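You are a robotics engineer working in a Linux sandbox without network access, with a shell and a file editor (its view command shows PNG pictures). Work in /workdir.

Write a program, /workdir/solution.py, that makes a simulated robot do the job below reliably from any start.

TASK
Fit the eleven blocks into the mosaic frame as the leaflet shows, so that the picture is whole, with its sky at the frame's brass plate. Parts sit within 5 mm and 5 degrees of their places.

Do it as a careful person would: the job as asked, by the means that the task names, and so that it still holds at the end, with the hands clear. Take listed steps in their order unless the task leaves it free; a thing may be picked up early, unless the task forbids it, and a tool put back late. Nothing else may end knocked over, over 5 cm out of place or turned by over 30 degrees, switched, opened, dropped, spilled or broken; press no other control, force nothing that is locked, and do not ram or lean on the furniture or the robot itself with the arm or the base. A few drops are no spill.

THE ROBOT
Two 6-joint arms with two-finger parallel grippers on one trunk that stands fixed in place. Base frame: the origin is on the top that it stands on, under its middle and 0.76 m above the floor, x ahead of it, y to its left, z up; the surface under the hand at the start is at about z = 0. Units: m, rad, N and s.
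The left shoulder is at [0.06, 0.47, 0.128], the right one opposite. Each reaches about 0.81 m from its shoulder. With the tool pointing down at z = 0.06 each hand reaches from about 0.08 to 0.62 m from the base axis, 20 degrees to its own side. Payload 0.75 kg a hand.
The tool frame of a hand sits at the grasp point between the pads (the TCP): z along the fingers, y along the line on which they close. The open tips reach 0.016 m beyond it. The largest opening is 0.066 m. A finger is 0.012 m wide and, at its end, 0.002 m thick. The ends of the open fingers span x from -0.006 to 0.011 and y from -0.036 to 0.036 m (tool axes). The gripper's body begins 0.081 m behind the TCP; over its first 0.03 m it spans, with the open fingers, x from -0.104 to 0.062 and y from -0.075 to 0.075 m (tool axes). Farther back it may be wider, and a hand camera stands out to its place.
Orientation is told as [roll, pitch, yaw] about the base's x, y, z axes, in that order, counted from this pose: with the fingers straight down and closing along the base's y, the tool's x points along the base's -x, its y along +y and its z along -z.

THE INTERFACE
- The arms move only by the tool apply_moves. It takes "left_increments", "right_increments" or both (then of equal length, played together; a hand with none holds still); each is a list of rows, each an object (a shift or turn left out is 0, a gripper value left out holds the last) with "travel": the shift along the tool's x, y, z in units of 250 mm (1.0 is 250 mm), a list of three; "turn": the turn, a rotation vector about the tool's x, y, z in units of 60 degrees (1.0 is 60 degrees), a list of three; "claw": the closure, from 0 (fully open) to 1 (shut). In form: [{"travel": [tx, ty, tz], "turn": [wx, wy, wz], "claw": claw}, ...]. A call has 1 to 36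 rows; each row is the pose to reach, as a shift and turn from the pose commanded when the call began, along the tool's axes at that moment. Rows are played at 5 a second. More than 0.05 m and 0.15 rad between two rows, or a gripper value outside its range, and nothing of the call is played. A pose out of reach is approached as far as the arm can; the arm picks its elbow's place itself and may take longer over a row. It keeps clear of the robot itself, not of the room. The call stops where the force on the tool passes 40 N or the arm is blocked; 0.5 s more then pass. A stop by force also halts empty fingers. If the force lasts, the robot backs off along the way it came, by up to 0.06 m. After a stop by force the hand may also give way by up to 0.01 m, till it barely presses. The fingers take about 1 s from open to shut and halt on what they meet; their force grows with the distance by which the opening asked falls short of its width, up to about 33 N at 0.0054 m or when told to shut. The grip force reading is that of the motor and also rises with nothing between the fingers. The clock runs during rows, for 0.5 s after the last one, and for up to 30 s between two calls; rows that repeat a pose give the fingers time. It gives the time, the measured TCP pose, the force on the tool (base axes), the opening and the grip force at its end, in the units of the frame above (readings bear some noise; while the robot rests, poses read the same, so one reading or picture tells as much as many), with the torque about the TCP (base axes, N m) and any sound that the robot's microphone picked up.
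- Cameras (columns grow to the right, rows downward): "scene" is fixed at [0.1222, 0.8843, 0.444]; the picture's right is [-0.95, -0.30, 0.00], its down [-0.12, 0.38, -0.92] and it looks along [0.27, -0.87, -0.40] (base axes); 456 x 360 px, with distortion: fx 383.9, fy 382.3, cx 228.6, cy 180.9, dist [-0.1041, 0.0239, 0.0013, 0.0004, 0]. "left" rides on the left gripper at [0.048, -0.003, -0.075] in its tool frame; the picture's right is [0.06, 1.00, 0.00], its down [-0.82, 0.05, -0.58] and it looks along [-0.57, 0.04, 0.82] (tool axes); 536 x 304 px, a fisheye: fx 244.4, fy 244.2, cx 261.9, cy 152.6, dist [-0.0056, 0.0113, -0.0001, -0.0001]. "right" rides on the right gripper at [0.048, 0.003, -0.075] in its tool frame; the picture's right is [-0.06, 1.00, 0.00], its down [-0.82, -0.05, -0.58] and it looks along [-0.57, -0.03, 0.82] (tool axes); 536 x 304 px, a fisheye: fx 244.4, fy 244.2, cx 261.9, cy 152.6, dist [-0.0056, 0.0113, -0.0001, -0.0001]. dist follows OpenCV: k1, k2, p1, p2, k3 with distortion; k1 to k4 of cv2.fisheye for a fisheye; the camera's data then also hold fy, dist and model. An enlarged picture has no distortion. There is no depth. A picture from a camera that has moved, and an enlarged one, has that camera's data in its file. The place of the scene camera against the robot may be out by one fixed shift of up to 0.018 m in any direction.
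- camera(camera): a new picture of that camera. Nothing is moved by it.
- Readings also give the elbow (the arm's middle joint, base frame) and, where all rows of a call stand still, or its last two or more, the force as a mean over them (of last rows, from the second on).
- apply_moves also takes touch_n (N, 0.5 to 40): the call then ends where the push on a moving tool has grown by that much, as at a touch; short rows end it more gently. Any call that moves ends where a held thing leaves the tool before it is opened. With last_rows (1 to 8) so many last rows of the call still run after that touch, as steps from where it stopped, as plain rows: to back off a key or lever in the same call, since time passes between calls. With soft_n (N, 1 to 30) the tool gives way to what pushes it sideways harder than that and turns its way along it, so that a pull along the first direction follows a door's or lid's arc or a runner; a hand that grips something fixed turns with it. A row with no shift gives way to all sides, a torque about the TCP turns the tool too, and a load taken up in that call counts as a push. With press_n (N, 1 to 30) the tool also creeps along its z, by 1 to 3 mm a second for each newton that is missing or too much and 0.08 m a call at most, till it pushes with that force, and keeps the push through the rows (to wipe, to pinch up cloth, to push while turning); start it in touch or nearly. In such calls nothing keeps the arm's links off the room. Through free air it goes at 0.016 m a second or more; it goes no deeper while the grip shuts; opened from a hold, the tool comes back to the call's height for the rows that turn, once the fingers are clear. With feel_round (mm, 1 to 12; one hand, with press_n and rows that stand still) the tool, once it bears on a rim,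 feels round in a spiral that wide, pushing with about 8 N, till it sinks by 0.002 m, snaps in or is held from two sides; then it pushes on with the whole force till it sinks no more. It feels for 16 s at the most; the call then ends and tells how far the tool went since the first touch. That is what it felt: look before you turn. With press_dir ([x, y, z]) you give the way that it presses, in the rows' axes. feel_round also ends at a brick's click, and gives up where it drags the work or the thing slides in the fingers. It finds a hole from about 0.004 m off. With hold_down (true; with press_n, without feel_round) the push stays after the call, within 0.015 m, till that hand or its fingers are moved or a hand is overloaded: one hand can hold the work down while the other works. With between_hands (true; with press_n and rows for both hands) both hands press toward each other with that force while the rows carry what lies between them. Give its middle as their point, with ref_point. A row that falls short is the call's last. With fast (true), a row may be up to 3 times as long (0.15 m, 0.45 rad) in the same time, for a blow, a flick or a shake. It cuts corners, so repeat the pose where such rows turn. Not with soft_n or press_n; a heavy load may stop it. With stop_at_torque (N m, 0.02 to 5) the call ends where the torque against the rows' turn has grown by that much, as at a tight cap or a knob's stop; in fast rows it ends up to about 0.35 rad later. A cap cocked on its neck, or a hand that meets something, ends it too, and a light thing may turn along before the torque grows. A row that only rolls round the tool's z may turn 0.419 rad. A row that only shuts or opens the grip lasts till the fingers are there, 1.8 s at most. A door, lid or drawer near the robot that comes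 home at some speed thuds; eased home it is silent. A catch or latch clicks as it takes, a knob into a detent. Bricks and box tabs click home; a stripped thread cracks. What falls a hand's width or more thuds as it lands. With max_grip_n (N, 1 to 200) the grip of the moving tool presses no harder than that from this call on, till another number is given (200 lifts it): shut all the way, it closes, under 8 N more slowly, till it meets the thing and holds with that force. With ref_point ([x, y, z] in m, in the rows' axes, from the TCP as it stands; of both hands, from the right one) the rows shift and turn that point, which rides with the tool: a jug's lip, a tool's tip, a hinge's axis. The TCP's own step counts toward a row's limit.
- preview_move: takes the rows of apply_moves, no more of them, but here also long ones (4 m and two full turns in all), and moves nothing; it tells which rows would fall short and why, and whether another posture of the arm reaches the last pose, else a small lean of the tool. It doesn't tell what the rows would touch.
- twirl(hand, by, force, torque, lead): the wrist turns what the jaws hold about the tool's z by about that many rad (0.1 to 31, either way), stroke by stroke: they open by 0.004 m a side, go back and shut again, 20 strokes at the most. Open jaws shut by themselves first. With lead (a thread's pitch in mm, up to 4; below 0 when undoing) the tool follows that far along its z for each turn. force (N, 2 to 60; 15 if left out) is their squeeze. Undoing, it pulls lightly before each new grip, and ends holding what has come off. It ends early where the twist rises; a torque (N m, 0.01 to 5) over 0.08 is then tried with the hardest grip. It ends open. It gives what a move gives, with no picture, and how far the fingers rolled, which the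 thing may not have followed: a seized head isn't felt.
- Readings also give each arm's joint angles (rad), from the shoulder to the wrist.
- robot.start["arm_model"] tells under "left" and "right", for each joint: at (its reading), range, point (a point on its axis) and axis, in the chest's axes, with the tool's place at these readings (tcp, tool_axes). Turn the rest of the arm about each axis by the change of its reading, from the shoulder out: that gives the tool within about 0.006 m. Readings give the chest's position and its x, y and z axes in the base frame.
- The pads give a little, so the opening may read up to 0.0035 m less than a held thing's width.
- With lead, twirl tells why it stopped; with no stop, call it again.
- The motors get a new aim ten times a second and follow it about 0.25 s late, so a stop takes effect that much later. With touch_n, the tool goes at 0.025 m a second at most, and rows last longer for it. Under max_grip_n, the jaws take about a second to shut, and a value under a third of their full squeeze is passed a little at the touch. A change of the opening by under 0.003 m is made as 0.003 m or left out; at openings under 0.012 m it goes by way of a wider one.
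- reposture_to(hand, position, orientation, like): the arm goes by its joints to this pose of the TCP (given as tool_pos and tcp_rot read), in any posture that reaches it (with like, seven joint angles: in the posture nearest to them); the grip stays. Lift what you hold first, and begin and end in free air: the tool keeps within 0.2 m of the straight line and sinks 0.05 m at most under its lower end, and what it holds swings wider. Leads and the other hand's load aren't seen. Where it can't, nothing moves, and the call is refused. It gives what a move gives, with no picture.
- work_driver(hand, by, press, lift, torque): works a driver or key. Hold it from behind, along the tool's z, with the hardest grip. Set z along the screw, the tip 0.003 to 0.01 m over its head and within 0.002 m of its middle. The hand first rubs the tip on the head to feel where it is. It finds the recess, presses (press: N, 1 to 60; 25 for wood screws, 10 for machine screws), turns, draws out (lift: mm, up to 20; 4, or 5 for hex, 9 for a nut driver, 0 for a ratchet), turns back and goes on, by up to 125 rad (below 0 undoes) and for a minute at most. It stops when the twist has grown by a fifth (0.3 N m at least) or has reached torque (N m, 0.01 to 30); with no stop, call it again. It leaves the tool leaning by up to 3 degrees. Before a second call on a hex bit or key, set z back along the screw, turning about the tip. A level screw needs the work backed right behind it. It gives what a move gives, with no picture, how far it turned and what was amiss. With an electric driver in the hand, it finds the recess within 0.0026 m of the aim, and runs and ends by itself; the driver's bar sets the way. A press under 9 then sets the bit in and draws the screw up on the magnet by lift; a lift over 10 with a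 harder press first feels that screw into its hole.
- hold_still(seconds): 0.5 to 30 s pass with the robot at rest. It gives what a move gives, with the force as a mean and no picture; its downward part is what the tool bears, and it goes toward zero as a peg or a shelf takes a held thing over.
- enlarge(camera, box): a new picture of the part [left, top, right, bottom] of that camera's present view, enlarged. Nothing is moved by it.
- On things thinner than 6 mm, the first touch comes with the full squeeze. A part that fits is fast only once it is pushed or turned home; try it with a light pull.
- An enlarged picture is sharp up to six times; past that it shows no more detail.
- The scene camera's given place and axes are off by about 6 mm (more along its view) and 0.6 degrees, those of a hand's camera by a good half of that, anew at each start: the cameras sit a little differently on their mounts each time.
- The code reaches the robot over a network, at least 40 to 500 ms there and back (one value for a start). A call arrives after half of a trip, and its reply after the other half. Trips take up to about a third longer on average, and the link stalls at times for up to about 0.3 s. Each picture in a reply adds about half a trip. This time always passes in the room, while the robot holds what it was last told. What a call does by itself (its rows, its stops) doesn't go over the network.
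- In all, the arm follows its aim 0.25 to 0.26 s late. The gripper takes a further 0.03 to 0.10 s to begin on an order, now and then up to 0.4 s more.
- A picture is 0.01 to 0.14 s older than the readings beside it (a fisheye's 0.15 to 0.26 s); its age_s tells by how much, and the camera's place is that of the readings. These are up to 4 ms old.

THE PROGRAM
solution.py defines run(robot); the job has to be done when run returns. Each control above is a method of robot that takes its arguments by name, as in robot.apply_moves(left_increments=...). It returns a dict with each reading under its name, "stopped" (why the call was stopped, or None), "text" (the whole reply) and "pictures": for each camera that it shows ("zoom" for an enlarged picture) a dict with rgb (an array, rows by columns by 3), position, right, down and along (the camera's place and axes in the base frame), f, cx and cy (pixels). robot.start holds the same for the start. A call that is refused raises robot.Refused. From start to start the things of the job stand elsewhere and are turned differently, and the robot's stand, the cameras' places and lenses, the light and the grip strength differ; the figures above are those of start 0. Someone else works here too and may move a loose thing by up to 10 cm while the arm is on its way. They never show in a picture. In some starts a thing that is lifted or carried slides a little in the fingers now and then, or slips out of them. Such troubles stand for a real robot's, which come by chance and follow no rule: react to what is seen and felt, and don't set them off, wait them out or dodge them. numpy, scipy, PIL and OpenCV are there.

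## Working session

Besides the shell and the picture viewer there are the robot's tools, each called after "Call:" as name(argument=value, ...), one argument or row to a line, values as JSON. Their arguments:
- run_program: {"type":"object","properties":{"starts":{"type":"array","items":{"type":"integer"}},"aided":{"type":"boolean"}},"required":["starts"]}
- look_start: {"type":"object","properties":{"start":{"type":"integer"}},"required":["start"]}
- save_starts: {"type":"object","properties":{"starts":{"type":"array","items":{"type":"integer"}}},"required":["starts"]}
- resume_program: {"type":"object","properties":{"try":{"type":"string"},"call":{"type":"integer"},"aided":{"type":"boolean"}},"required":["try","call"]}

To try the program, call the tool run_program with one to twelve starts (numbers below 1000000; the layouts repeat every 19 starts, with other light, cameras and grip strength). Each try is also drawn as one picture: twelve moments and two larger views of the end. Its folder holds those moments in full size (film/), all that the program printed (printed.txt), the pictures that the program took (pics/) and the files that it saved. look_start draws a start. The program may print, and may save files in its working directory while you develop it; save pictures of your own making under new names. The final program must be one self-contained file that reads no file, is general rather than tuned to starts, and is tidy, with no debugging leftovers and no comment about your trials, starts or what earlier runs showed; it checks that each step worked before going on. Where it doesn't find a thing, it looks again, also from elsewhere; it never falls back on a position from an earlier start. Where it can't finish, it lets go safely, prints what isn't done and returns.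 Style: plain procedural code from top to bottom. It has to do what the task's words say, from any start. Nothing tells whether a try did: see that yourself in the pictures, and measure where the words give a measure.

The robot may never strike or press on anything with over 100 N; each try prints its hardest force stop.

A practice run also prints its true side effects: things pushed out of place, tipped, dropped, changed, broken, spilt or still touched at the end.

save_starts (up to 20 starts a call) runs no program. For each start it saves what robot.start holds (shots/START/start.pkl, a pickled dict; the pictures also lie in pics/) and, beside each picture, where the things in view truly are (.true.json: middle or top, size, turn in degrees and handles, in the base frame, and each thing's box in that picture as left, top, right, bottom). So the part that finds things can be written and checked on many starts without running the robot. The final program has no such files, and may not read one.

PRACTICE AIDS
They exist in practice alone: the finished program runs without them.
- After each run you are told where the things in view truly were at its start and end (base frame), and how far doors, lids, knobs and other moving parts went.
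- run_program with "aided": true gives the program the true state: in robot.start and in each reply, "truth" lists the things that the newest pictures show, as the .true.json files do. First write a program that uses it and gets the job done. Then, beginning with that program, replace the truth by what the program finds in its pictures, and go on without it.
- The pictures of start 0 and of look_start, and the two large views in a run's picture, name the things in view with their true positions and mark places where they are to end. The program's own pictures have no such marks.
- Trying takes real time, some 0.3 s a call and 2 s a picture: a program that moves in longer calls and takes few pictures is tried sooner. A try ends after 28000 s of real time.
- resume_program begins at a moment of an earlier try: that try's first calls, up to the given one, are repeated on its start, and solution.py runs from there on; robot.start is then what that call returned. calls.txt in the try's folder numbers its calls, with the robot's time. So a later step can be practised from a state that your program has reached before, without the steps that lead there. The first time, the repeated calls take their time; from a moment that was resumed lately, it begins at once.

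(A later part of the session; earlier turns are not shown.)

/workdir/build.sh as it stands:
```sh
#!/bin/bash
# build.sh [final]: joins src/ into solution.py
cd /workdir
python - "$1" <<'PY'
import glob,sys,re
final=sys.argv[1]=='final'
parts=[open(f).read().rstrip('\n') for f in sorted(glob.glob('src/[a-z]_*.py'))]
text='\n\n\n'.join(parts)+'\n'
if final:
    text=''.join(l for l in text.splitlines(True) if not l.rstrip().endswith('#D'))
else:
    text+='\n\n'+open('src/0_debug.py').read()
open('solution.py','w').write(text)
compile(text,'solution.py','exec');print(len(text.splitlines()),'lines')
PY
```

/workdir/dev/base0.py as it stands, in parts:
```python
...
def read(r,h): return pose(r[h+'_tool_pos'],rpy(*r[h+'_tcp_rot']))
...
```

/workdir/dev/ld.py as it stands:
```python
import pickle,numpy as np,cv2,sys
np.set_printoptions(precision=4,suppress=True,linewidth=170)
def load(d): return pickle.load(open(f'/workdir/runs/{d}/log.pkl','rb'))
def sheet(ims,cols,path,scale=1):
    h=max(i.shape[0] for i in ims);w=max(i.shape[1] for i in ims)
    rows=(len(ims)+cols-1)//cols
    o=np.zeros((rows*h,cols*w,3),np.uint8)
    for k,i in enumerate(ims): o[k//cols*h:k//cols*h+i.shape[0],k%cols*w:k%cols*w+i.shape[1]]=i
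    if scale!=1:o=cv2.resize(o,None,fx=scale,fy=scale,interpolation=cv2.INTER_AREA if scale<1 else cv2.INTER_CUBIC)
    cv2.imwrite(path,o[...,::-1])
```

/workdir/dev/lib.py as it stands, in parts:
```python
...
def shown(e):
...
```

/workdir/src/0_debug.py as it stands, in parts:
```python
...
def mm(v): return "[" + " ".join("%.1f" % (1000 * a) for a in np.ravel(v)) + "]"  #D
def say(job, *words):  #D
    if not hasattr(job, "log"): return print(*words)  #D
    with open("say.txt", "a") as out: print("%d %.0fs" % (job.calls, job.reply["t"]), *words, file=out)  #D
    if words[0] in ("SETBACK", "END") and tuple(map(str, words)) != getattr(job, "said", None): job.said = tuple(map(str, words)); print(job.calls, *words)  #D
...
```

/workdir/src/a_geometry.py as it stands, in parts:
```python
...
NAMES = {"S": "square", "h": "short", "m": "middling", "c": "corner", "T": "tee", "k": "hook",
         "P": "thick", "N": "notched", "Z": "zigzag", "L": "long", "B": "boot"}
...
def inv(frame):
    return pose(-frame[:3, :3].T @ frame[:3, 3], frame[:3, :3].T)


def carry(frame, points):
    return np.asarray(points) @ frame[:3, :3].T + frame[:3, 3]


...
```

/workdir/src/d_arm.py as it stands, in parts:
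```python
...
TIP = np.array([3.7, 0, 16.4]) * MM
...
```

```bash
cd /workdir && cut -c1-220 runs/019_start5/say.txt; grep -v inch runs/019_start1/say.txt | cut -c1-200 | awk '$1>=36 && $1<=72'; grep -v inch runs/019_start14/say.txt | cut -c1-200 | awk '$1>=150 && $1<=166'
```

```text
4 7s mount left [7.7 -1.4 -1.6 1.2 -0.0 -2.0]
6 13s    frame 0.75 0.77 0.69 [0.7 0.4 0.5 2.1 3.3 1.5] moved [-0.8 0.3 -0.4 -9.5 10.4 -2.1]
9 20s    frame 0.96 0.99 0.66 [0.3 0.8 0.4 2.4 1.7 1.9] moved [-0.7 1.9 0.2 5.8 -2.0 1.0]
12 27s    frame 0.93 0.96 0.82 [1.0 0.2 0.5 1.6 3.1 1.9] moved [1.3 -1.9 -0.3 -4.7 1.2 -2.9]
12 27s calibrated left 3 [9.6 -14.3 14.5 -36.6 12.4 2.0] [345.3 -0.2 -0.1 -0.0 -0.0 -2.6]
15 36s mount right [0.3 1.8 2.8 -0.2 -0.2 0.3]
15 36s calibrated right 0 [24.8 12.0 -15.7 -29.2 -9.4 36.2] [347.3 -0.1 -0.1 -0.0 0.0 0.8]
15 36s SETBACK no clear way for the right arm
15 36s SETBACK no clear way for the right arm
15 36s SETBACK no clear way for the right arm
15 36s SETBACK no clear way for the right arm
15 36s SETBACK no clear way for the right arm
15 36s END  worst 0.0 mm 0.0 deg
38 129s   sight m 0.72 moved [4.9 -0.7 -1.2 -37.4 16.9 9.4] off [-0.7 1.0 1.0] yaw -0.3 tilt 30.5/33
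43 138s   pressed [-0.7 1.5 0.2 2.5 -9.7 -10.2] [-11.2, -0.1, 16.4]
48 158s   dragged [-72.5 33.9 3.0] [-72.5 34.2 -3.5 0.4 1.0 1.8] [5.8, 4.5, -4.7]
52 162s   sight m 0.37 moved [14.9 -83.1 3.7 590.4 -406.8 1304.3] off [-54.7 -47.9 6.5] yaw 80.3 tilt 11.9/33
52 162s SETBACK the middling block is not where it was
56 173s found m 0.67 off [-4.9 2.7 1.8] yaw -0.9 tilt 28.8/33
56 173s stroke m right cost 1.64 spot [3.2 12.4] shift [-72.6 33.7 3.0] axis [ 0.6  -0.22 -0.77] x [ 0.72 -0.26  0.64]
59 195s   sight m 0.71 moved [4.6 -1.3 -0.3 -39.0 37.5 13.0] off [-0.6 1.0 1.7] yaw -0.7 tilt 30.9/33
64 204s   pressed [-0.9 1.2 -0.0 4.1 -10.4 -4.9] [-9.4, -0.6, 13.6]
69 224s   dragged [-72.6 33.7 3.0] [-73.2 33.5 -4.0 -0.8 2.6 -1.4] [5.9, 6.1, -4.5]
151 304s   sight m 0.91 moved [-0.6 -0.3 0.7 -0.1 -0.4 1.9] off [-2.1 -2.1 -1.3] yaw -0.2 tilt 0.0/0
156 310s   at grip [0.9 0.7 -0.6 -7.2 21.4 -9.3]
159 313s    load m 0.87 width 0.0263 slid [1.2 0.2 0.2 -0.3 -13.8 15.0] off [-1.7 -2.6 -0.9] yaw 0.1 tilt 2.0/1
159 313s SETBACK no clear way for the right arm
161 315s    load m 0.88 width 0.0263 slid [0.0 0.0 0.1 2.4 -6.7 0.6] off [-1.8 -2.9 -0.9] yaw 0.1 tilt 2.3/1
163 319s    load m 0.79 width 0.0263 slid [-0.0 0.1 -0.0 -3.3 -3.8 1.7] off [-1.8 -1.7 0.1] yaw -0.1 tilt 0.1/1
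163 319s    frame 0.84 0.96 0.26 [0.5 0.5 0.1 2.4 2.1 1.7] moved [0.1 -0.7 -0.4 -11.6 1.8 -0.4]
163 319s    NOW [-1.2 -2.8 32.6 -2.3 -13.5 -2.2] off [-1.8 -2.6 -0.4] yaw -0.1 tilt 0.8/1
163 319s   entry [1.6 -3.5 -3.0] room [3.8] [0. 1. 0.]
166 322s    load m 0.8 width 0.0263 slid [0.0 -0.0 -0.0 -0.5 -0.4 -0.8] off [-2.0 -3.0 0.1] yaw -0.7 tilt 0.3/1
166 322s    frame 0.79 0.97 0.22 [0.7 0.6 0.1 2.6 2.8 2.9] moved [0.2 0.3 -0.4 -2.7 1.0 -1.5]
166 322s    NOW [-0.1 -4.8 23.8 -0.3 -7.7 -14.0] off [-1.8 -2.8 -0.2] yaw -0.8 tilt 0.4/1
166 322s   entry [1.5 -3.5 -2.7] room [3.9] [0. 1. 0.]
```

```bash
cd /workdir/dev && python - <<'E'
from lib import *
for e in load('019_start1'):
    if e['tag']=='move' and 70<e['t']<175: print(e['t'],mm(carry(e['tool'],TIP)),e['force'],e['width'])
    if e['tag']=='view' and 36<e['call']<66:
        t=e['truth'].get('middling mosaic block');print('view',e['call'],t and (t['centre'],t['tilt'],t['yaw']))
E
```

```text
76.8 [46.9 -300.5 223.0] [-6.8, -4.4, -4.3] 0.0661
90.3 [-69.3 -382.9 202.5] [5.7, 2.5, 2.7] 0.0661
92.2 [-73.8 300.3 222.3] [-4.5, 3.8, -5.0] 0.0661
101.7 [46.1 299.7 221.8] [-8.2, 4.3, -4.7] 0.0661
106.5 [-63.8 392.0 203.4] [5.9, -2.1, 4.0] 0.0661
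109.5 [-194.5 -256.6 219.3] [3.0, 6.5, 1.2] 0.0661
126.3 [17.4 -287.1 109.3] [0.3, 1.9, 3.1] 0.0661
129.2 [106.0 -291.3 65.9] [0.2, 1.3, 2.3] 0.0661
view 38 ([0.479, -0.317, 0.015], 33, 0.0)
131.8 [105.7 -291.8 64.8] [0.7, 0.3, 2.5] 0.0
133.7 [139.8 -302.7 34.7] [-10.1, -6.4, 3.8] 0.0
134.8 [139.7 -302.2 29.6] [-5.1, -4.0, 1.7] 0.0
135.9 [139.6 -303.5 30.3] [-5.0, -4.3, 1.3] 0.0
137.6 [139.8 -301.6 26.4] [-11.2, -0.1, 16.4] 0.0
142.4 [129.5 -294.3 31.5] [8.6, 3.5, 4.3] 0.0
147.1 [113.2 -289.3 33.7] [4.8, 1.4, 7.3] 0.0
151.8 [87.0 -278.0 22.6] [5.6, 5.6, -3.2] 0.0
156.5 [68.4 -269.1 22.7] [4.3, 4.4, -4.1] 0.0
157.9 [67.9 -268.9 22.7] [5.8, 4.5, -4.7] 0.0
159.1 [66.0 -269.9 31.6] [0.5, -0.8, -6.2] 0.0
160.2 [67.4 -269.4 46.3] [0.6, -0.5, -6.2] 0.0
162.3 [54.0 -264.7 61.9] [4.9, 4.1, -3.5] 0.0661
view 52 ([0.479, -0.316, 0.015], 33, 0.0)
165.3 [53.6 -263.5 92.0] [1.0, -0.1, -6.0] 0.0661
170.0 [40.3 -275.8 163.1] [0.1, 1.3, -5.8] 0.0661
173.2 [36.7 -282.9 214.0] [1.2, -0.8, -4.1] 0.0661
view 56 ([0.479, -0.316, 0.015], 33, 0.0)
view 59 ([0.479, -0.316, 0.015], 33, 0.0)
```

```bash
cd /workdir/dev && cat > t15.py <<'E'
from lib import *
import re
for d in sys.argv[1:]:
    L=load(d);V={e['call']:e for e in L if e['tag']=='view'};lines=open('/workdir/runs/%s/say.txt'%d).read().splitlines()
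    for i,l in enumerate(lines):
        if ' stroke ' in l: key=l.split()[3];ax=l[l.index('axis'):]
        if 'dragged' in l:
            c=int(l.split()[0]);n=NAMES[key]+' mosaic block'
            a=V[max(k for k in V if k<c)]['truth'].get(n);b=V[min(k for k in V if k>c)]['truth'].get(n)
            print(d,c,key,re.findall(r'\[.*?\]',l)[1][:18],'block',a and b and (mm(np.subtract(b['centre'],a['centre'])),b['yaw']-a['yaw'],a['tilt'],b['tilt']),ax)
E
python t15.py 019_start15 019_start7 019_start14 | cut -c1-170
cd /workdir && cat > solution.py <<'E'
import numpy as np
from scipy.spatial.transform import Rotation as R
from PIL import Image
DOWN=np.diag([-1.,1,-1])
def run(robot):
    r=robot.start
    Rt=R.from_euler('xyz',r['right_tcp_rot']).as_matrix()@DOWN
    def show(r,i):
        p=robot.enlarge(camera='right',box=[100,0,430,304])
        t={t['name']:t for t in p.get('truth',[])}
        m=t.get('middling mosaic block',{})
        print(i,r['right_tool_pos'],r['right_wrist_force'],m.get('centre'),m.get('tilt'),m.get('yaw'))
        Image.fromarray(p['pictures']['zoom']['rgb']).save('z%02d.png'%i)
    show(r,0)
    for i in range(1,18):
        d=Rt.T@np.array([-.0027,.0008,0])
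        r=robot.apply_moves(right_increments=[dict(travel=(d/.25).tolist())]*2)
        show(r,i)
E
```

```text
019_start15 42 h [-53.7 5.2 -10.2 - block ('[0.0 0.0 0.0]', 0.0, 0, 0) axis [ 0.57  0.48 -0.67] x [-0.09  0.85  0.53]
019_start15 53 h [-78.5 6.7 -9.0 1. block ('[0.0 0.0 0.0]', 0.0, 0, 0) axis [ 0.57  0.48 -0.67] x [-0.09  0.85  0.53]
019_start15 64 h [-78.4 6.2 -7.2 -3 block ('[0.0 0.0 0.0]', 0.0, 0, 0) axis [ 0.57  0.48 -0.67] x [-0.09  0.85  0.53]
019_start15 75 h [-78.6 6.2 -8.0 -3 block ('[0.0 0.0 0.0]', 0.0, 0, 0) axis [ 0.57  0.48 -0.67] x [-0.09  0.85  0.53]
019_start15 86 h [-78.3 6.6 -8.2 -0 block ('[0.0 0.0 0.0]', 0.0, 0, 0) axis [ 0.57  0.48 -0.67] x [-0.09  0.85  0.53]
019_start15 97 h [-78.7 6.4 -7.5 -1 block ('[0.0 0.0 0.0]', 0.0, 0, 0) axis [ 0.57  0.48 -0.67] x [-0.09  0.85  0.53]
019_start15 140 h [-78.3 6.4 -9.4 -2 block ('[0.0 0.0 0.0]', 0.0, 0, 0) axis [ 0.57  0.48 -0.67] x [-0.09  0.85  0.53]
019_start15 151 h [-78.4 6.2 -8.9 -2 block ('[0.0 0.0 0.0]', 0.0, 0, 0) axis [ 0.57  0.48 -0.67] x [-0.09  0.85  0.53]
019_start15 162 h [-78.6 7.0 -8.9 -3 block ('[1.0 0.0 0.0]', 0.0, 0, 0) axis [ 0.57  0.48 -0.67] x [-0.09  0.85  0.53]
019_start15 175 h [-60.3 5.4 -7.5 4. block ('[0.0 0.0 0.0]', 0.0, 0, 0) axis [ 0.7  -0.25 -0.67] x [-0.34 -0.94 -0.  ]
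019_start15 186 h [-54.2 5.5 -10.6 - block ('[-10.0 0.0 0.0]', -49.0, 0, 0) axis [ 0.6  -0.22 -0.77] x [ 0.27 -0.85  0.45]
019_start15 395 m [-1.2 -5.2 -0.5 11 block ('[0.0 -1.0 0.0]', 0.0, 0, 0) axis [ 0.  0. -1.] x [-1.  0.  0.]
019_start15 406 m [-0.7 -4.0 0.1 18. block ('[0.0 0.0 0.0]', 1.0, 0, 0) axis [ 0.  0. -1.] x [-1.  0.  0.]
019_start7 44 m [-76.1 3.8 1.2 12. block ('[-67.0 3.0 0.0]', -14.0, 0, 0) axis [ 0.64 -0.   -0.77] x [ 0.77 -0.    0.64]
019_start7 353 m [3.7 -10.4 1.3 -10 block ('[0.0 -1.0 0.0]', 1.0, 0, 0) axis [-0.15 -0.27 -0.95] x [-0.48 -0.82  0.31]
019_start7 364 m [3.6 -8.7 0.7 -7.9 block ('[0.0 -1.0 0.0]', 1.0, 0, 0) axis [-0.15 -0.27 -0.95] x [-0.48 -0.82  0.31]
019_start7 412 N [-1.1 5.6 1.0 -14. block ('[0.0 2.0 0.0]', 0.0, 0, 0) axis [ 0.  0. -1.] x [-1.  0.  0.]
019_start14 47 m [-32.8 2.5 -7.1 7. block ('[-11.0 1.0 0.0]', 1.0, 5, 0) axis [ 0.6  -0.22 -0.77] x [-0.27  0.85 -0.45]
019_start14 61 m [-22.9 11.0 0.9 2. block ('[-14.0 7.0 0.0]', -1.0, 0, 0) axis [ 0.49 -0.41 -0.77] x [0.87 0.19 0.45]
019_start14 72 m [-25.6 16.4 0.9 2. block ('[-25.0 13.0 0.0]', 1.0, 0, 0) axis [ 0.49 -0.41 -0.77] x [0.87 0.19 0.45]
019_start14 330 m [-1.0 -6.0 0.4 10. block ('[-2.0 -5.0 0.0]', 1.0, 0, 0) axis [ 0.  0. -1.] x [-1.  0.  0.]
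019_start14 445 B [-28.0 -18.5 0.7 - block ('[-28.0 -18.0 0.0]', 0.0, 0, 0) axis [ 0.  0. -1.] x [ 1. -0.  0.]
```

Call:
resume_program(
  try="019_start1",
  call=43,
  aided=true,
)

```text
start 1: the program ran to its end; ended at 165 s after 35 calls; force stops 0; side effects: mosaic middling is still touched; picture: runs/020_start1/film.png
truly, at the start (base frame, m): square mosaic block middle [0.279, -0.428, 0.015], turned 165.0 degrees; short mosaic block middle [0.365, -0.362, 0.019], turned -102.0 degrees; middling mosaic block middle [0.479, -0.317, 0.015], turned 0.0 degrees; corner mosaic block middle [0.267, -0.269, 0.019], turned -126.0 degrees; hook mosaic block middle [0.292, -0.185, 0.019], turned -89.0 degrees; tee mosaic block middle [0.419, 0.17, 0.019], turned 95.0 degrees; notched mosaic block middle [0.275, 0.28, 0.019], turned -67.0 degrees; thick mosaic block middle [0.431, -0.208, 0.019], turned 72.0 degrees; long mosaic block middle [0.269, 0.395, 0.019], turned 45.0 degrees; zigzag mosaic block middle [0.275, 0.176, 0.019], turned -65.0 degrees; boot mosaic block middle [0.408, 0.273, 0.019], turned 90.0 degrees; drying box door middle [0.501, -0.226, 0.127], turned to -0.0 degrees (shut 0.0, open 110.0); mosaic leaflet middle [0.555, 0.18, 0.143], turned -90.0 degrees; drying box knob middle [0.494, -0.404, 0.08], turned to -35.0 degrees (shut -35.0, open 35.0); mosaic frame middle [0.35, 0.0, 0.021], turned -90.0 degrees; mosaic work board middle [0.35, 0.0, 0.008], turned -90.0 degrees
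truly, at the end (base frame, m): square mosaic block middle [0.279, -0.428, 0.015], turned 165.0 degrees; short mosaic block middle [0.365, -0.362, 0.019], turned -102.0 degrees; middling mosaic block middle [0.465, -0.316, 0.021], turned 5.0 degrees; corner mosaic block middle [0.267, -0.269, 0.019], turned -126.0 degrees; hook mosaic block middle [0.292, -0.185, 0.019], turned -89.0 degrees; tee mosaic block middle [0.419, 0.17, 0.019], turned 95.0 degrees; notched mosaic block middle [0.275, 0.28, 0.019], turned -67.0 degrees; thick mosaic block middle [0.431, -0.208, 0.019], turned 72.0 degrees; long mosaic block middle [0.269, 0.395, 0.019], turned 45.0 degrees; zigzag mosaic block middle [0.275, 0.176, 0.019], turned -65.0 degrees; boot mosaic block middle [0.408, 0.273, 0.019], turned 90.0 degrees; drying box door middle [0.501, -0.226, 0.127], turned to -0.0 degrees (shut 0.0, open 110.0); drying box knob middle [0.494, -0.404, 0.08], turned to -35.0 degrees (shut -35.0, open 35.0); paint cup middle [0.42, 0.45, 0.03], turned -90.0 degrees; drying box cord middle [0.471, -0.54, 0.031]; glue bowl middle [0.42, 0.565, 0.021], turned -90.0 degrees
truly, parts that move: drying box door turns from 0 (shut) to 110 (open) degrees: -0 at the start, -0 to -0 on the way, -0 at the end; drying box knob turns from -35 (shut) to 35 (open) degrees: -35 at the start, -35 to -35 on the way, -35 at the end
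0 [0.4817, -0.2834, 0.0406] [-10.9, -1.1, 16.4] [0.479, -0.317, 0.015] 32 0.0
1 [0.4816, -0.2832, 0.0403] [-3.5, 0.3, 11.5] [0.479, -0.317, 0.015] 31 0.0
2 [0.4815, -0.2829, 0.0402] [2.2, 2.1, 10.0] [0.479, -0.317, 0.015] 30 0.0
3 [0.4815, -0.2825, 0.0402] [6.9, 3.2, 8.3] [0.479, -0.317, 0.015] 30 0.0
4 [0.4811, -0.2825, 0.0402] [11.6, 4.2, 7.0] [0.479, -0.317, 0.015] 29 0.0
5 [0.4799, -0.2829, 0.0408] [11.7, 4.2, 7.0] [0.479, -0.317, 0.015] 29 0.0
6 [0.4784, -0.2834, 0.0415] [13.4, 3.8, 7.4] [0.478, -0.317, 0.016] 29 0.0
7 [0.476, -0.2836, 0.0429] [12.7, 2.6, 8.9] [0.478, -0.318, 0.016] 27 0.0
8 [0.4724, -0.2821, 0.0448] [11.1, 2.8, 10.5] [0.477, -0.317, 0.017] 24 0.0
9 [0.4682, -0.2779, 0.0461] [7.4, 2.1, 12.6] [0.475, -0.317, 0.018] 13 0.0
10 [0.4639, -0.2762, 0.0466] [5.6, 2.6, 13.9] [0.473, -0.317, 0.019] 1 0.0
11 [0.463, -0.2763, 0.0468] [8.2, 2.4, 13.7] [0.473, -0.317, 0.019] 0 1.0
12 [0.4613, -0.2762, 0.0468] [8.9, 2.6, 12.4] [0.472, -0.317, 0.019] 1 1.0
13 [0.4585, -0.2757, 0.0472] [9.0, 2.6, 12.4] [0.47, -0.317, 0.02] 4 2.0
14 [0.4565, -0.2756, 0.0472] [8.3, 2.1, 12.6] [0.469, -0.317, 0.02] 4 3.0
15 [0.4544, -0.2756, 0.0473] [8.7, 2.4, 13.5] [0.468, -0.317, 0.02] 5 3.0
16 [0.4523, -0.2754, 0.0474] [7.6, 1.3, 14.3] [0.466, -0.316, 0.02] 7 4.0
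17 [0.45, -0.275, 0.0477] [7.2, 1.0, 14.4] [0.465, -0.316, 0.021] 10 5.0
```

```bash
cd /workdir && ./build.sh >/dev/null; grep -E "stroke|pressed|dragged|sight h" runs/019_start15/say.txt | cut -c1-175 | sed -n '1,10p;46,56p'; cd dev; python - <<'E'
from lib import *
L=load('019_start15');V=[e for e in L if e['tag']=='view' and 30<e['call']<60]
print([e['call'] for e in V])
ims=[shown(e) for e in V[:4]];sheet(ims,4,'../v/a.png',.75)
E
```

```text
33 98s stroke h right cost 1.5 spot [0.0 -14.0] shift [-54.8 5.1 -4.0] axis [ 0.57  0.48 -0.67] x [-0.09  0.85  0.53]
37 116s   sight h 0.83 moved [3.2 -3.8 -3.1 -0.2 -0.6 -19.0] off [0.9 -5.3 1.3] yaw 0.5 tilt 0.1/0
41 123s   pressed [3.2 -0.7 -1.1 1.7 -14.0 -6.3] [0.5, -0.5, 9.2]
42 127s   dragged [-54.8 5.1 -4.0] [-53.7 5.2 -10.2 -1.4 1.4 2.8] [5.7, -0.8, -3.0]
46 131s   sight h 0.85 moved [54.2 -5.0 4.4 -0.0 0.0 -16.8] off [0.3 -5.2 1.7] yaw -0.4 tilt 0.1/0
46 131s stroke h right cost 1.95 spot [-0.5 -18.0] shift [-79.7 7.2 -2.0] axis [ 0.57  0.48 -0.67] x [-0.09  0.85  0.53]
48 142s   sight h 0.84 moved [1.0 0.2 -1.0 0.0 -0.6 18.3] off [1.3 -5.0 0.8] yaw 0.6 tilt 0.1/0
52 149s   pressed [4.2 -0.5 -0.6 0.6 -12.4 -3.2] [1.7, 0.8, 8.9]
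53 154s   dragged [-79.7 7.2 -2.0] [-78.5 6.7 -9.0 1.2 0.2 0.1] [6.8, -1.8, -3.5]
57 158s   sight h 0.79 moved [80.0 -6.5 1.9 0.3 0.4 16.4] off [1.7 -4.3 0.6] yaw 1.6 tilt 0.1/0
166 391s stroke h right cost 2.13 spot [0.0 -14.0] shift [-79.8 6.2 -1.0] axis [ 0.7  -0.25 -0.67] x [-0.34 -0.94 -0.  ]
170 411s   sight h 0.82 moved [-3.1 1.6 1.9 -0.1 -1.0 -11.9] off [-0.2 -1.2 2.9] yaw 0.2 tilt 0.1/0
174 418s   pressed [2.4 1.1 -2.2 -2.6 -7.2 2.1] [2.0, -0.8, 5.5]
175 422s   dragged [-61.0 4.7 -0.8] [-60.3 5.4 -7.5 4.2 0.8 -0.5] [6.7, 2.6, -4.5]
179 427s   sight h 0.81 moved [58.8 -4.9 1.5 -0.0 0.3 -0.9] off [-2.4 -1.3 3.6] yaw 0.2 tilt 0.1/0
179 427s stroke h right cost 1.75 spot [-0.5 -18.0] shift [-54.8 4.9 -4.0] axis [ 0.6  -0.22 -0.77] x [ 0.27 -0.85  0.45]
181 438s   sight h 0.82 moved [2.6 0.2 -1.5 -0.1 0.7 -10.7] off [0.2 -1.1 2.1] yaw -0.4 tilt 0.1/0
185 445s   pressed [2.6 0.4 -0.9 -3.5 -11.9 -2.3] [-1.3, 1.3, 9.2]
186 448s   dragged [-54.8 4.9 -4.0] [-54.2 5.5 -10.6 -2.5 1.4 1.9] [7.8, 2.1, -3.8]
190 453s   sight h 0.82 moved [45.6 -5.0 3.3 1.3 0.6 -859.8] off [1.1 -1.2 1.4] yaw -0.7 tilt 0.1/0
192 457s   sight h 0.87 moved [0.3 -0.2 -2.5 -1.0 0.4 4.0] off [1.4 -1.5 -1.0] yaw -0.5 tilt 0.0/0
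[31, 33, 37, 46, 48, 57, 59]
```

View /workdir/v/a.png

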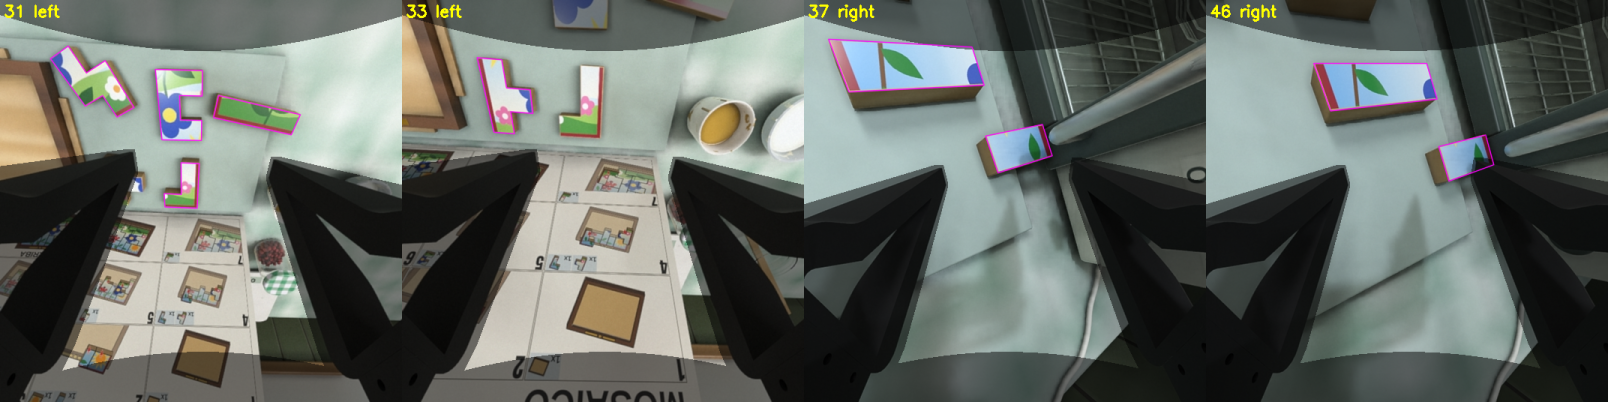

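```bash
cd /workdir && cat > solution.py <<'E'
import numpy as np
from scipy.spatial.transform import Rotation as R
DOWN=np.diag([-1.,1,-1])
def run(robot):
    r=robot.start
    Rt=R.from_euler('xyz',r['right_tcp_rot']).as_matrix()@DOWN
    def show(r,i):
        p=robot.enlarge(camera='right',box=[100,0,430,304])
        t={t['name']:t for t in p.get('truth',[])}
        m=t.get('short mosaic block',{})
        print(i,r['right_tool_pos'],r['right_wrist_force'],m.get('centre'),m.get('tilt'),m.get('yaw'))
    show(r,0)
    for i in range(1,11):
        d=Rt.T@np.array([-.003,0,0])
        r=robot.apply_moves(right_increments=[dict(travel=(d/.25).tolist())]*2)
        show(r,i)
E
```

```text
(no output)
```

Call:
resume_program(
  try="019_start15",
  call=41,
  aided=true,
)

```text
start 15: the program ran to its end; ended at 139 s after 21 calls; force stops 0; side effects: none; picture: runs/021_start15/film.png
truly, at the start (base frame, m): square mosaic block middle [0.242, -0.541, 0.01], turned 180.0 degrees; short mosaic block middle [0.467, -0.431, 0.019], turned -88.0 degrees; middling mosaic block middle [0.408, -0.37, 0.019], turned 92.0 degrees; corner mosaic block middle [0.246, -0.396, 0.019], turned -112.0 degrees; hook mosaic block middle [0.292, -0.285, 0.019], turned -89.0 degrees; tee mosaic block middle [0.408, 0.085, 0.019], turned 89.0 degrees; notched mosaic block middle [0.292, 0.173, 0.019], turned -88.0 degrees; thick mosaic block middle [0.408, -0.285, 0.019], turned 91.0 degrees; long mosaic block middle [0.296, 0.272, 0.019], turned 81.0 degrees; zigzag mosaic block middle [0.271, 0.07, 0.019], turned 118.0 degrees; boot mosaic block middle [0.408, 0.173, 0.019], turned 90.0 degrees; drying box door middle [0.501, -0.326, 0.127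], turned to -0.0 degrees (shut 0.0, open 110.0); mosaic leaflet middle [0.555, 0.08, 0.143], turned -90.0 degrees; mosaic frame middle [0.35, -0.1, 0.021], turned -90.0 degrees; mosaic work board middle [0.35, -0.1, 0.008], turned -90.0 degrees; drying box knob middle [0.494, -0.504, 0.08], turned to -35.0 degrees (shut -35.0, open 35.0)
truly, at the end (base frame, m): square mosaic block middle [0.242, -0.541, 0.01], turned 180.0 degrees; short mosaic block middle [0.463, -0.435, 0.019], turned -81.0 degrees; middling mosaic block middle [0.408, -0.37, 0.019], turned 92.0 degrees; corner mosaic block middle [0.246, -0.396, 0.019], turned -112.0 degrees; hook mosaic block middle [0.292, -0.285, 0.019], turned -89.0 degrees; tee mosaic block middle [0.408, 0.085, 0.019], turned 89.0 degrees; notched mosaic block middle [0.292, 0.173, 0.019], turned -88.0 degrees; thick mosaic block middle [0.408, -0.285, 0.019], turned 91.0 degrees; long mosaic block middle [0.296, 0.272, 0.019], turned 81.0 degrees; zigzag mosaic block middle [0.271, 0.07, 0.019], turned 118.0 degrees; boot mosaic block middle [0.408, 0.173, 0.019], turned 90.0 degrees; drying box knob middle [0.494, -0.504, 0.08], turned to -35.0 degrees (shut -35.0, open 35.0); drying box door middle [0.501, -0.326, 0.127], turned to -0.0 degrees (shut 0.0, open 110.0); drying box cord middle [0.471, -0.64, 0.031]; paint cup middle [0.42, 0.35, 0.03], turned -90.0 degrees; glue bowl middle [0.42, 0.465, 0.021], turned -90.0 degrees
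truly, parts that move: drying box door turns from 0 (shut) to 110 (open) degrees: -0 at the start, -0 to -0 on the way, -0 at the end; drying box knob turns from -35 (shut) to 35 (open) degrees: -35 at the start, -35 to -35 on the way, -35 at the end
0 [0.4498, -0.4435, 0.0439] [0.9, -0.7, 9.0] [0.467, -0.431, 0.019] 0 -88.0
1 [0.4491, -0.443, 0.0437] [5.9, -1.2, 8.7] [0.467, -0.431, 0.019] 0 -88.0
2 [0.4469, -0.4427, 0.0436] [5.0, -0.6, 8.1] [0.467, -0.431, 0.019] 0 -88.0
3 [0.4441, -0.4422, 0.0437] [6.3, -0.5, 6.3] [0.467, -0.431, 0.019] 0 -88.0
4 [0.4401, -0.4421, 0.0438] [6.8, -0.9, 7.1] [0.467, -0.431, 0.019] 0 -88.0
5 [0.438, -0.4424, 0.0436] [6.4, -1.2, 8.6] [0.467, -0.431, 0.019] 0 -88.0
6 [0.4339, -0.4423, 0.0433] [5.6, -0.4, 7.4] [0.466, -0.431, 0.021] 4 -88.0
7 [0.4294, -0.4424, 0.0423] [2.8, -0.5, 8.5] [0.462, -0.431, 0.027] 19 -88.0
8 [0.4233, -0.4423, 0.0388] [1.7, -0.6, -0.3] [0.454, -0.431, 0.035] 44 -88.0
9 [0.4197, -0.4424, 0.036] [4.5, -0.3, -0.9] [0.463, -0.435, 0.019] 0 -81.0
10 [0.4162, -0.4418, 0.034] [6.5, -1.4, -4.8] [0.463, -0.435, 0.019] 0 -81.0
```

```bash
cd /workdir && ./build.sh >/dev/null; cd dev; python - <<'E'
from lib import *
for d in ('019_start5','019_start9','019_start7'):
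    for e in load(d)[:14]:
        if e['tag']=='view':print(d,e['call'],e['hand'],e['joints'].round(2),mm(e['camera'][:3,3]))
for e in load('019_start14'):
    if e['tag']=='view' and e['call'] in (159,161):print(e['joints'].round(2),mm((e['camera']@inv(e['mount']))[:3,3]),(e['camera']@inv(e['mount']))[:3,:3].round(2))
E
```

```text
019_start5 4 left [-1.13  0.58  0.9  -0.09  1.46 -1.13] [-119.3 58.2 289.0]
019_start5 6 left [-1.08  0.64  1.09  0.03  1.4   0.43] [-67.0 105.7 205.7]
019_start5 9 left [-1.26  0.45  1.49  0.36  0.83 -2.32] [-144.0 3.0 190.4]
019_start5 12 left [-0.88  0.34  1.55  0.19  1.09  0.78] [-12.0 230.8 201.5]
019_start5 15 right [ 1.31  0.68  0.73 -0.21  1.66  1.29] [-180.5 6.6 277.9]
019_start9 4 left [-1.13  0.59  0.89 -0.1   1.46 -1.13] [-119.3 55.9 287.4]
019_start9 6 left [-1.08  0.63  1.1  -0.    1.38  0.45] [-68.0 100.7 204.3]
019_start9 9 left [-1.26  0.43  1.51  0.34  0.81 -2.32] [-140.9 6.5 187.1]
019_start9 12 left [-0.88  0.32  1.58  0.15  1.07  0.8 ] [-14.3 225.9 198.7]
019_start9 15 right [ 1.31  0.67  0.77 -0.21  1.64  1.29] [-177.0 3.3 275.5]
019_start7 4 left [-1.13  0.58  0.9  -0.09  1.46 -1.13] [-119.5 59.1 288.6]
019_start7 6 left [-1.06  0.64  1.09 -0.02  1.43  0.44] [-71.0 101.5 202.6]
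019_start7 9 left [-1.22  0.43  1.51  0.28  0.86 -2.28] [-139.1 5.5 189.5]
019_start7 12 left [-0.85  0.32  1.57  0.12  1.12  0.79] [-17.1 227.6 198.0]
019_start7 15 right [ 1.29  0.67  0.76 -0.21  1.65  1.27] [-176.6 1.4 276.7]
[ 0.51  0.45  1.66 -0.26  1.12 -1.24] [62.1 -279.2 59.1] [[ 0.32 -0.94  0.09]
 [-0.91 -0.33 -0.24]
 [ 0.26 -0.01 -0.97]]
[ 0.51  0.4   1.62 -0.25  1.2  -1.27] [61.0 -279.4 87.1] [[ 0.32 -0.94  0.09]
 [-0.91 -0.33 -0.25]
 [ 0.26 -0.01 -0.96]]
```

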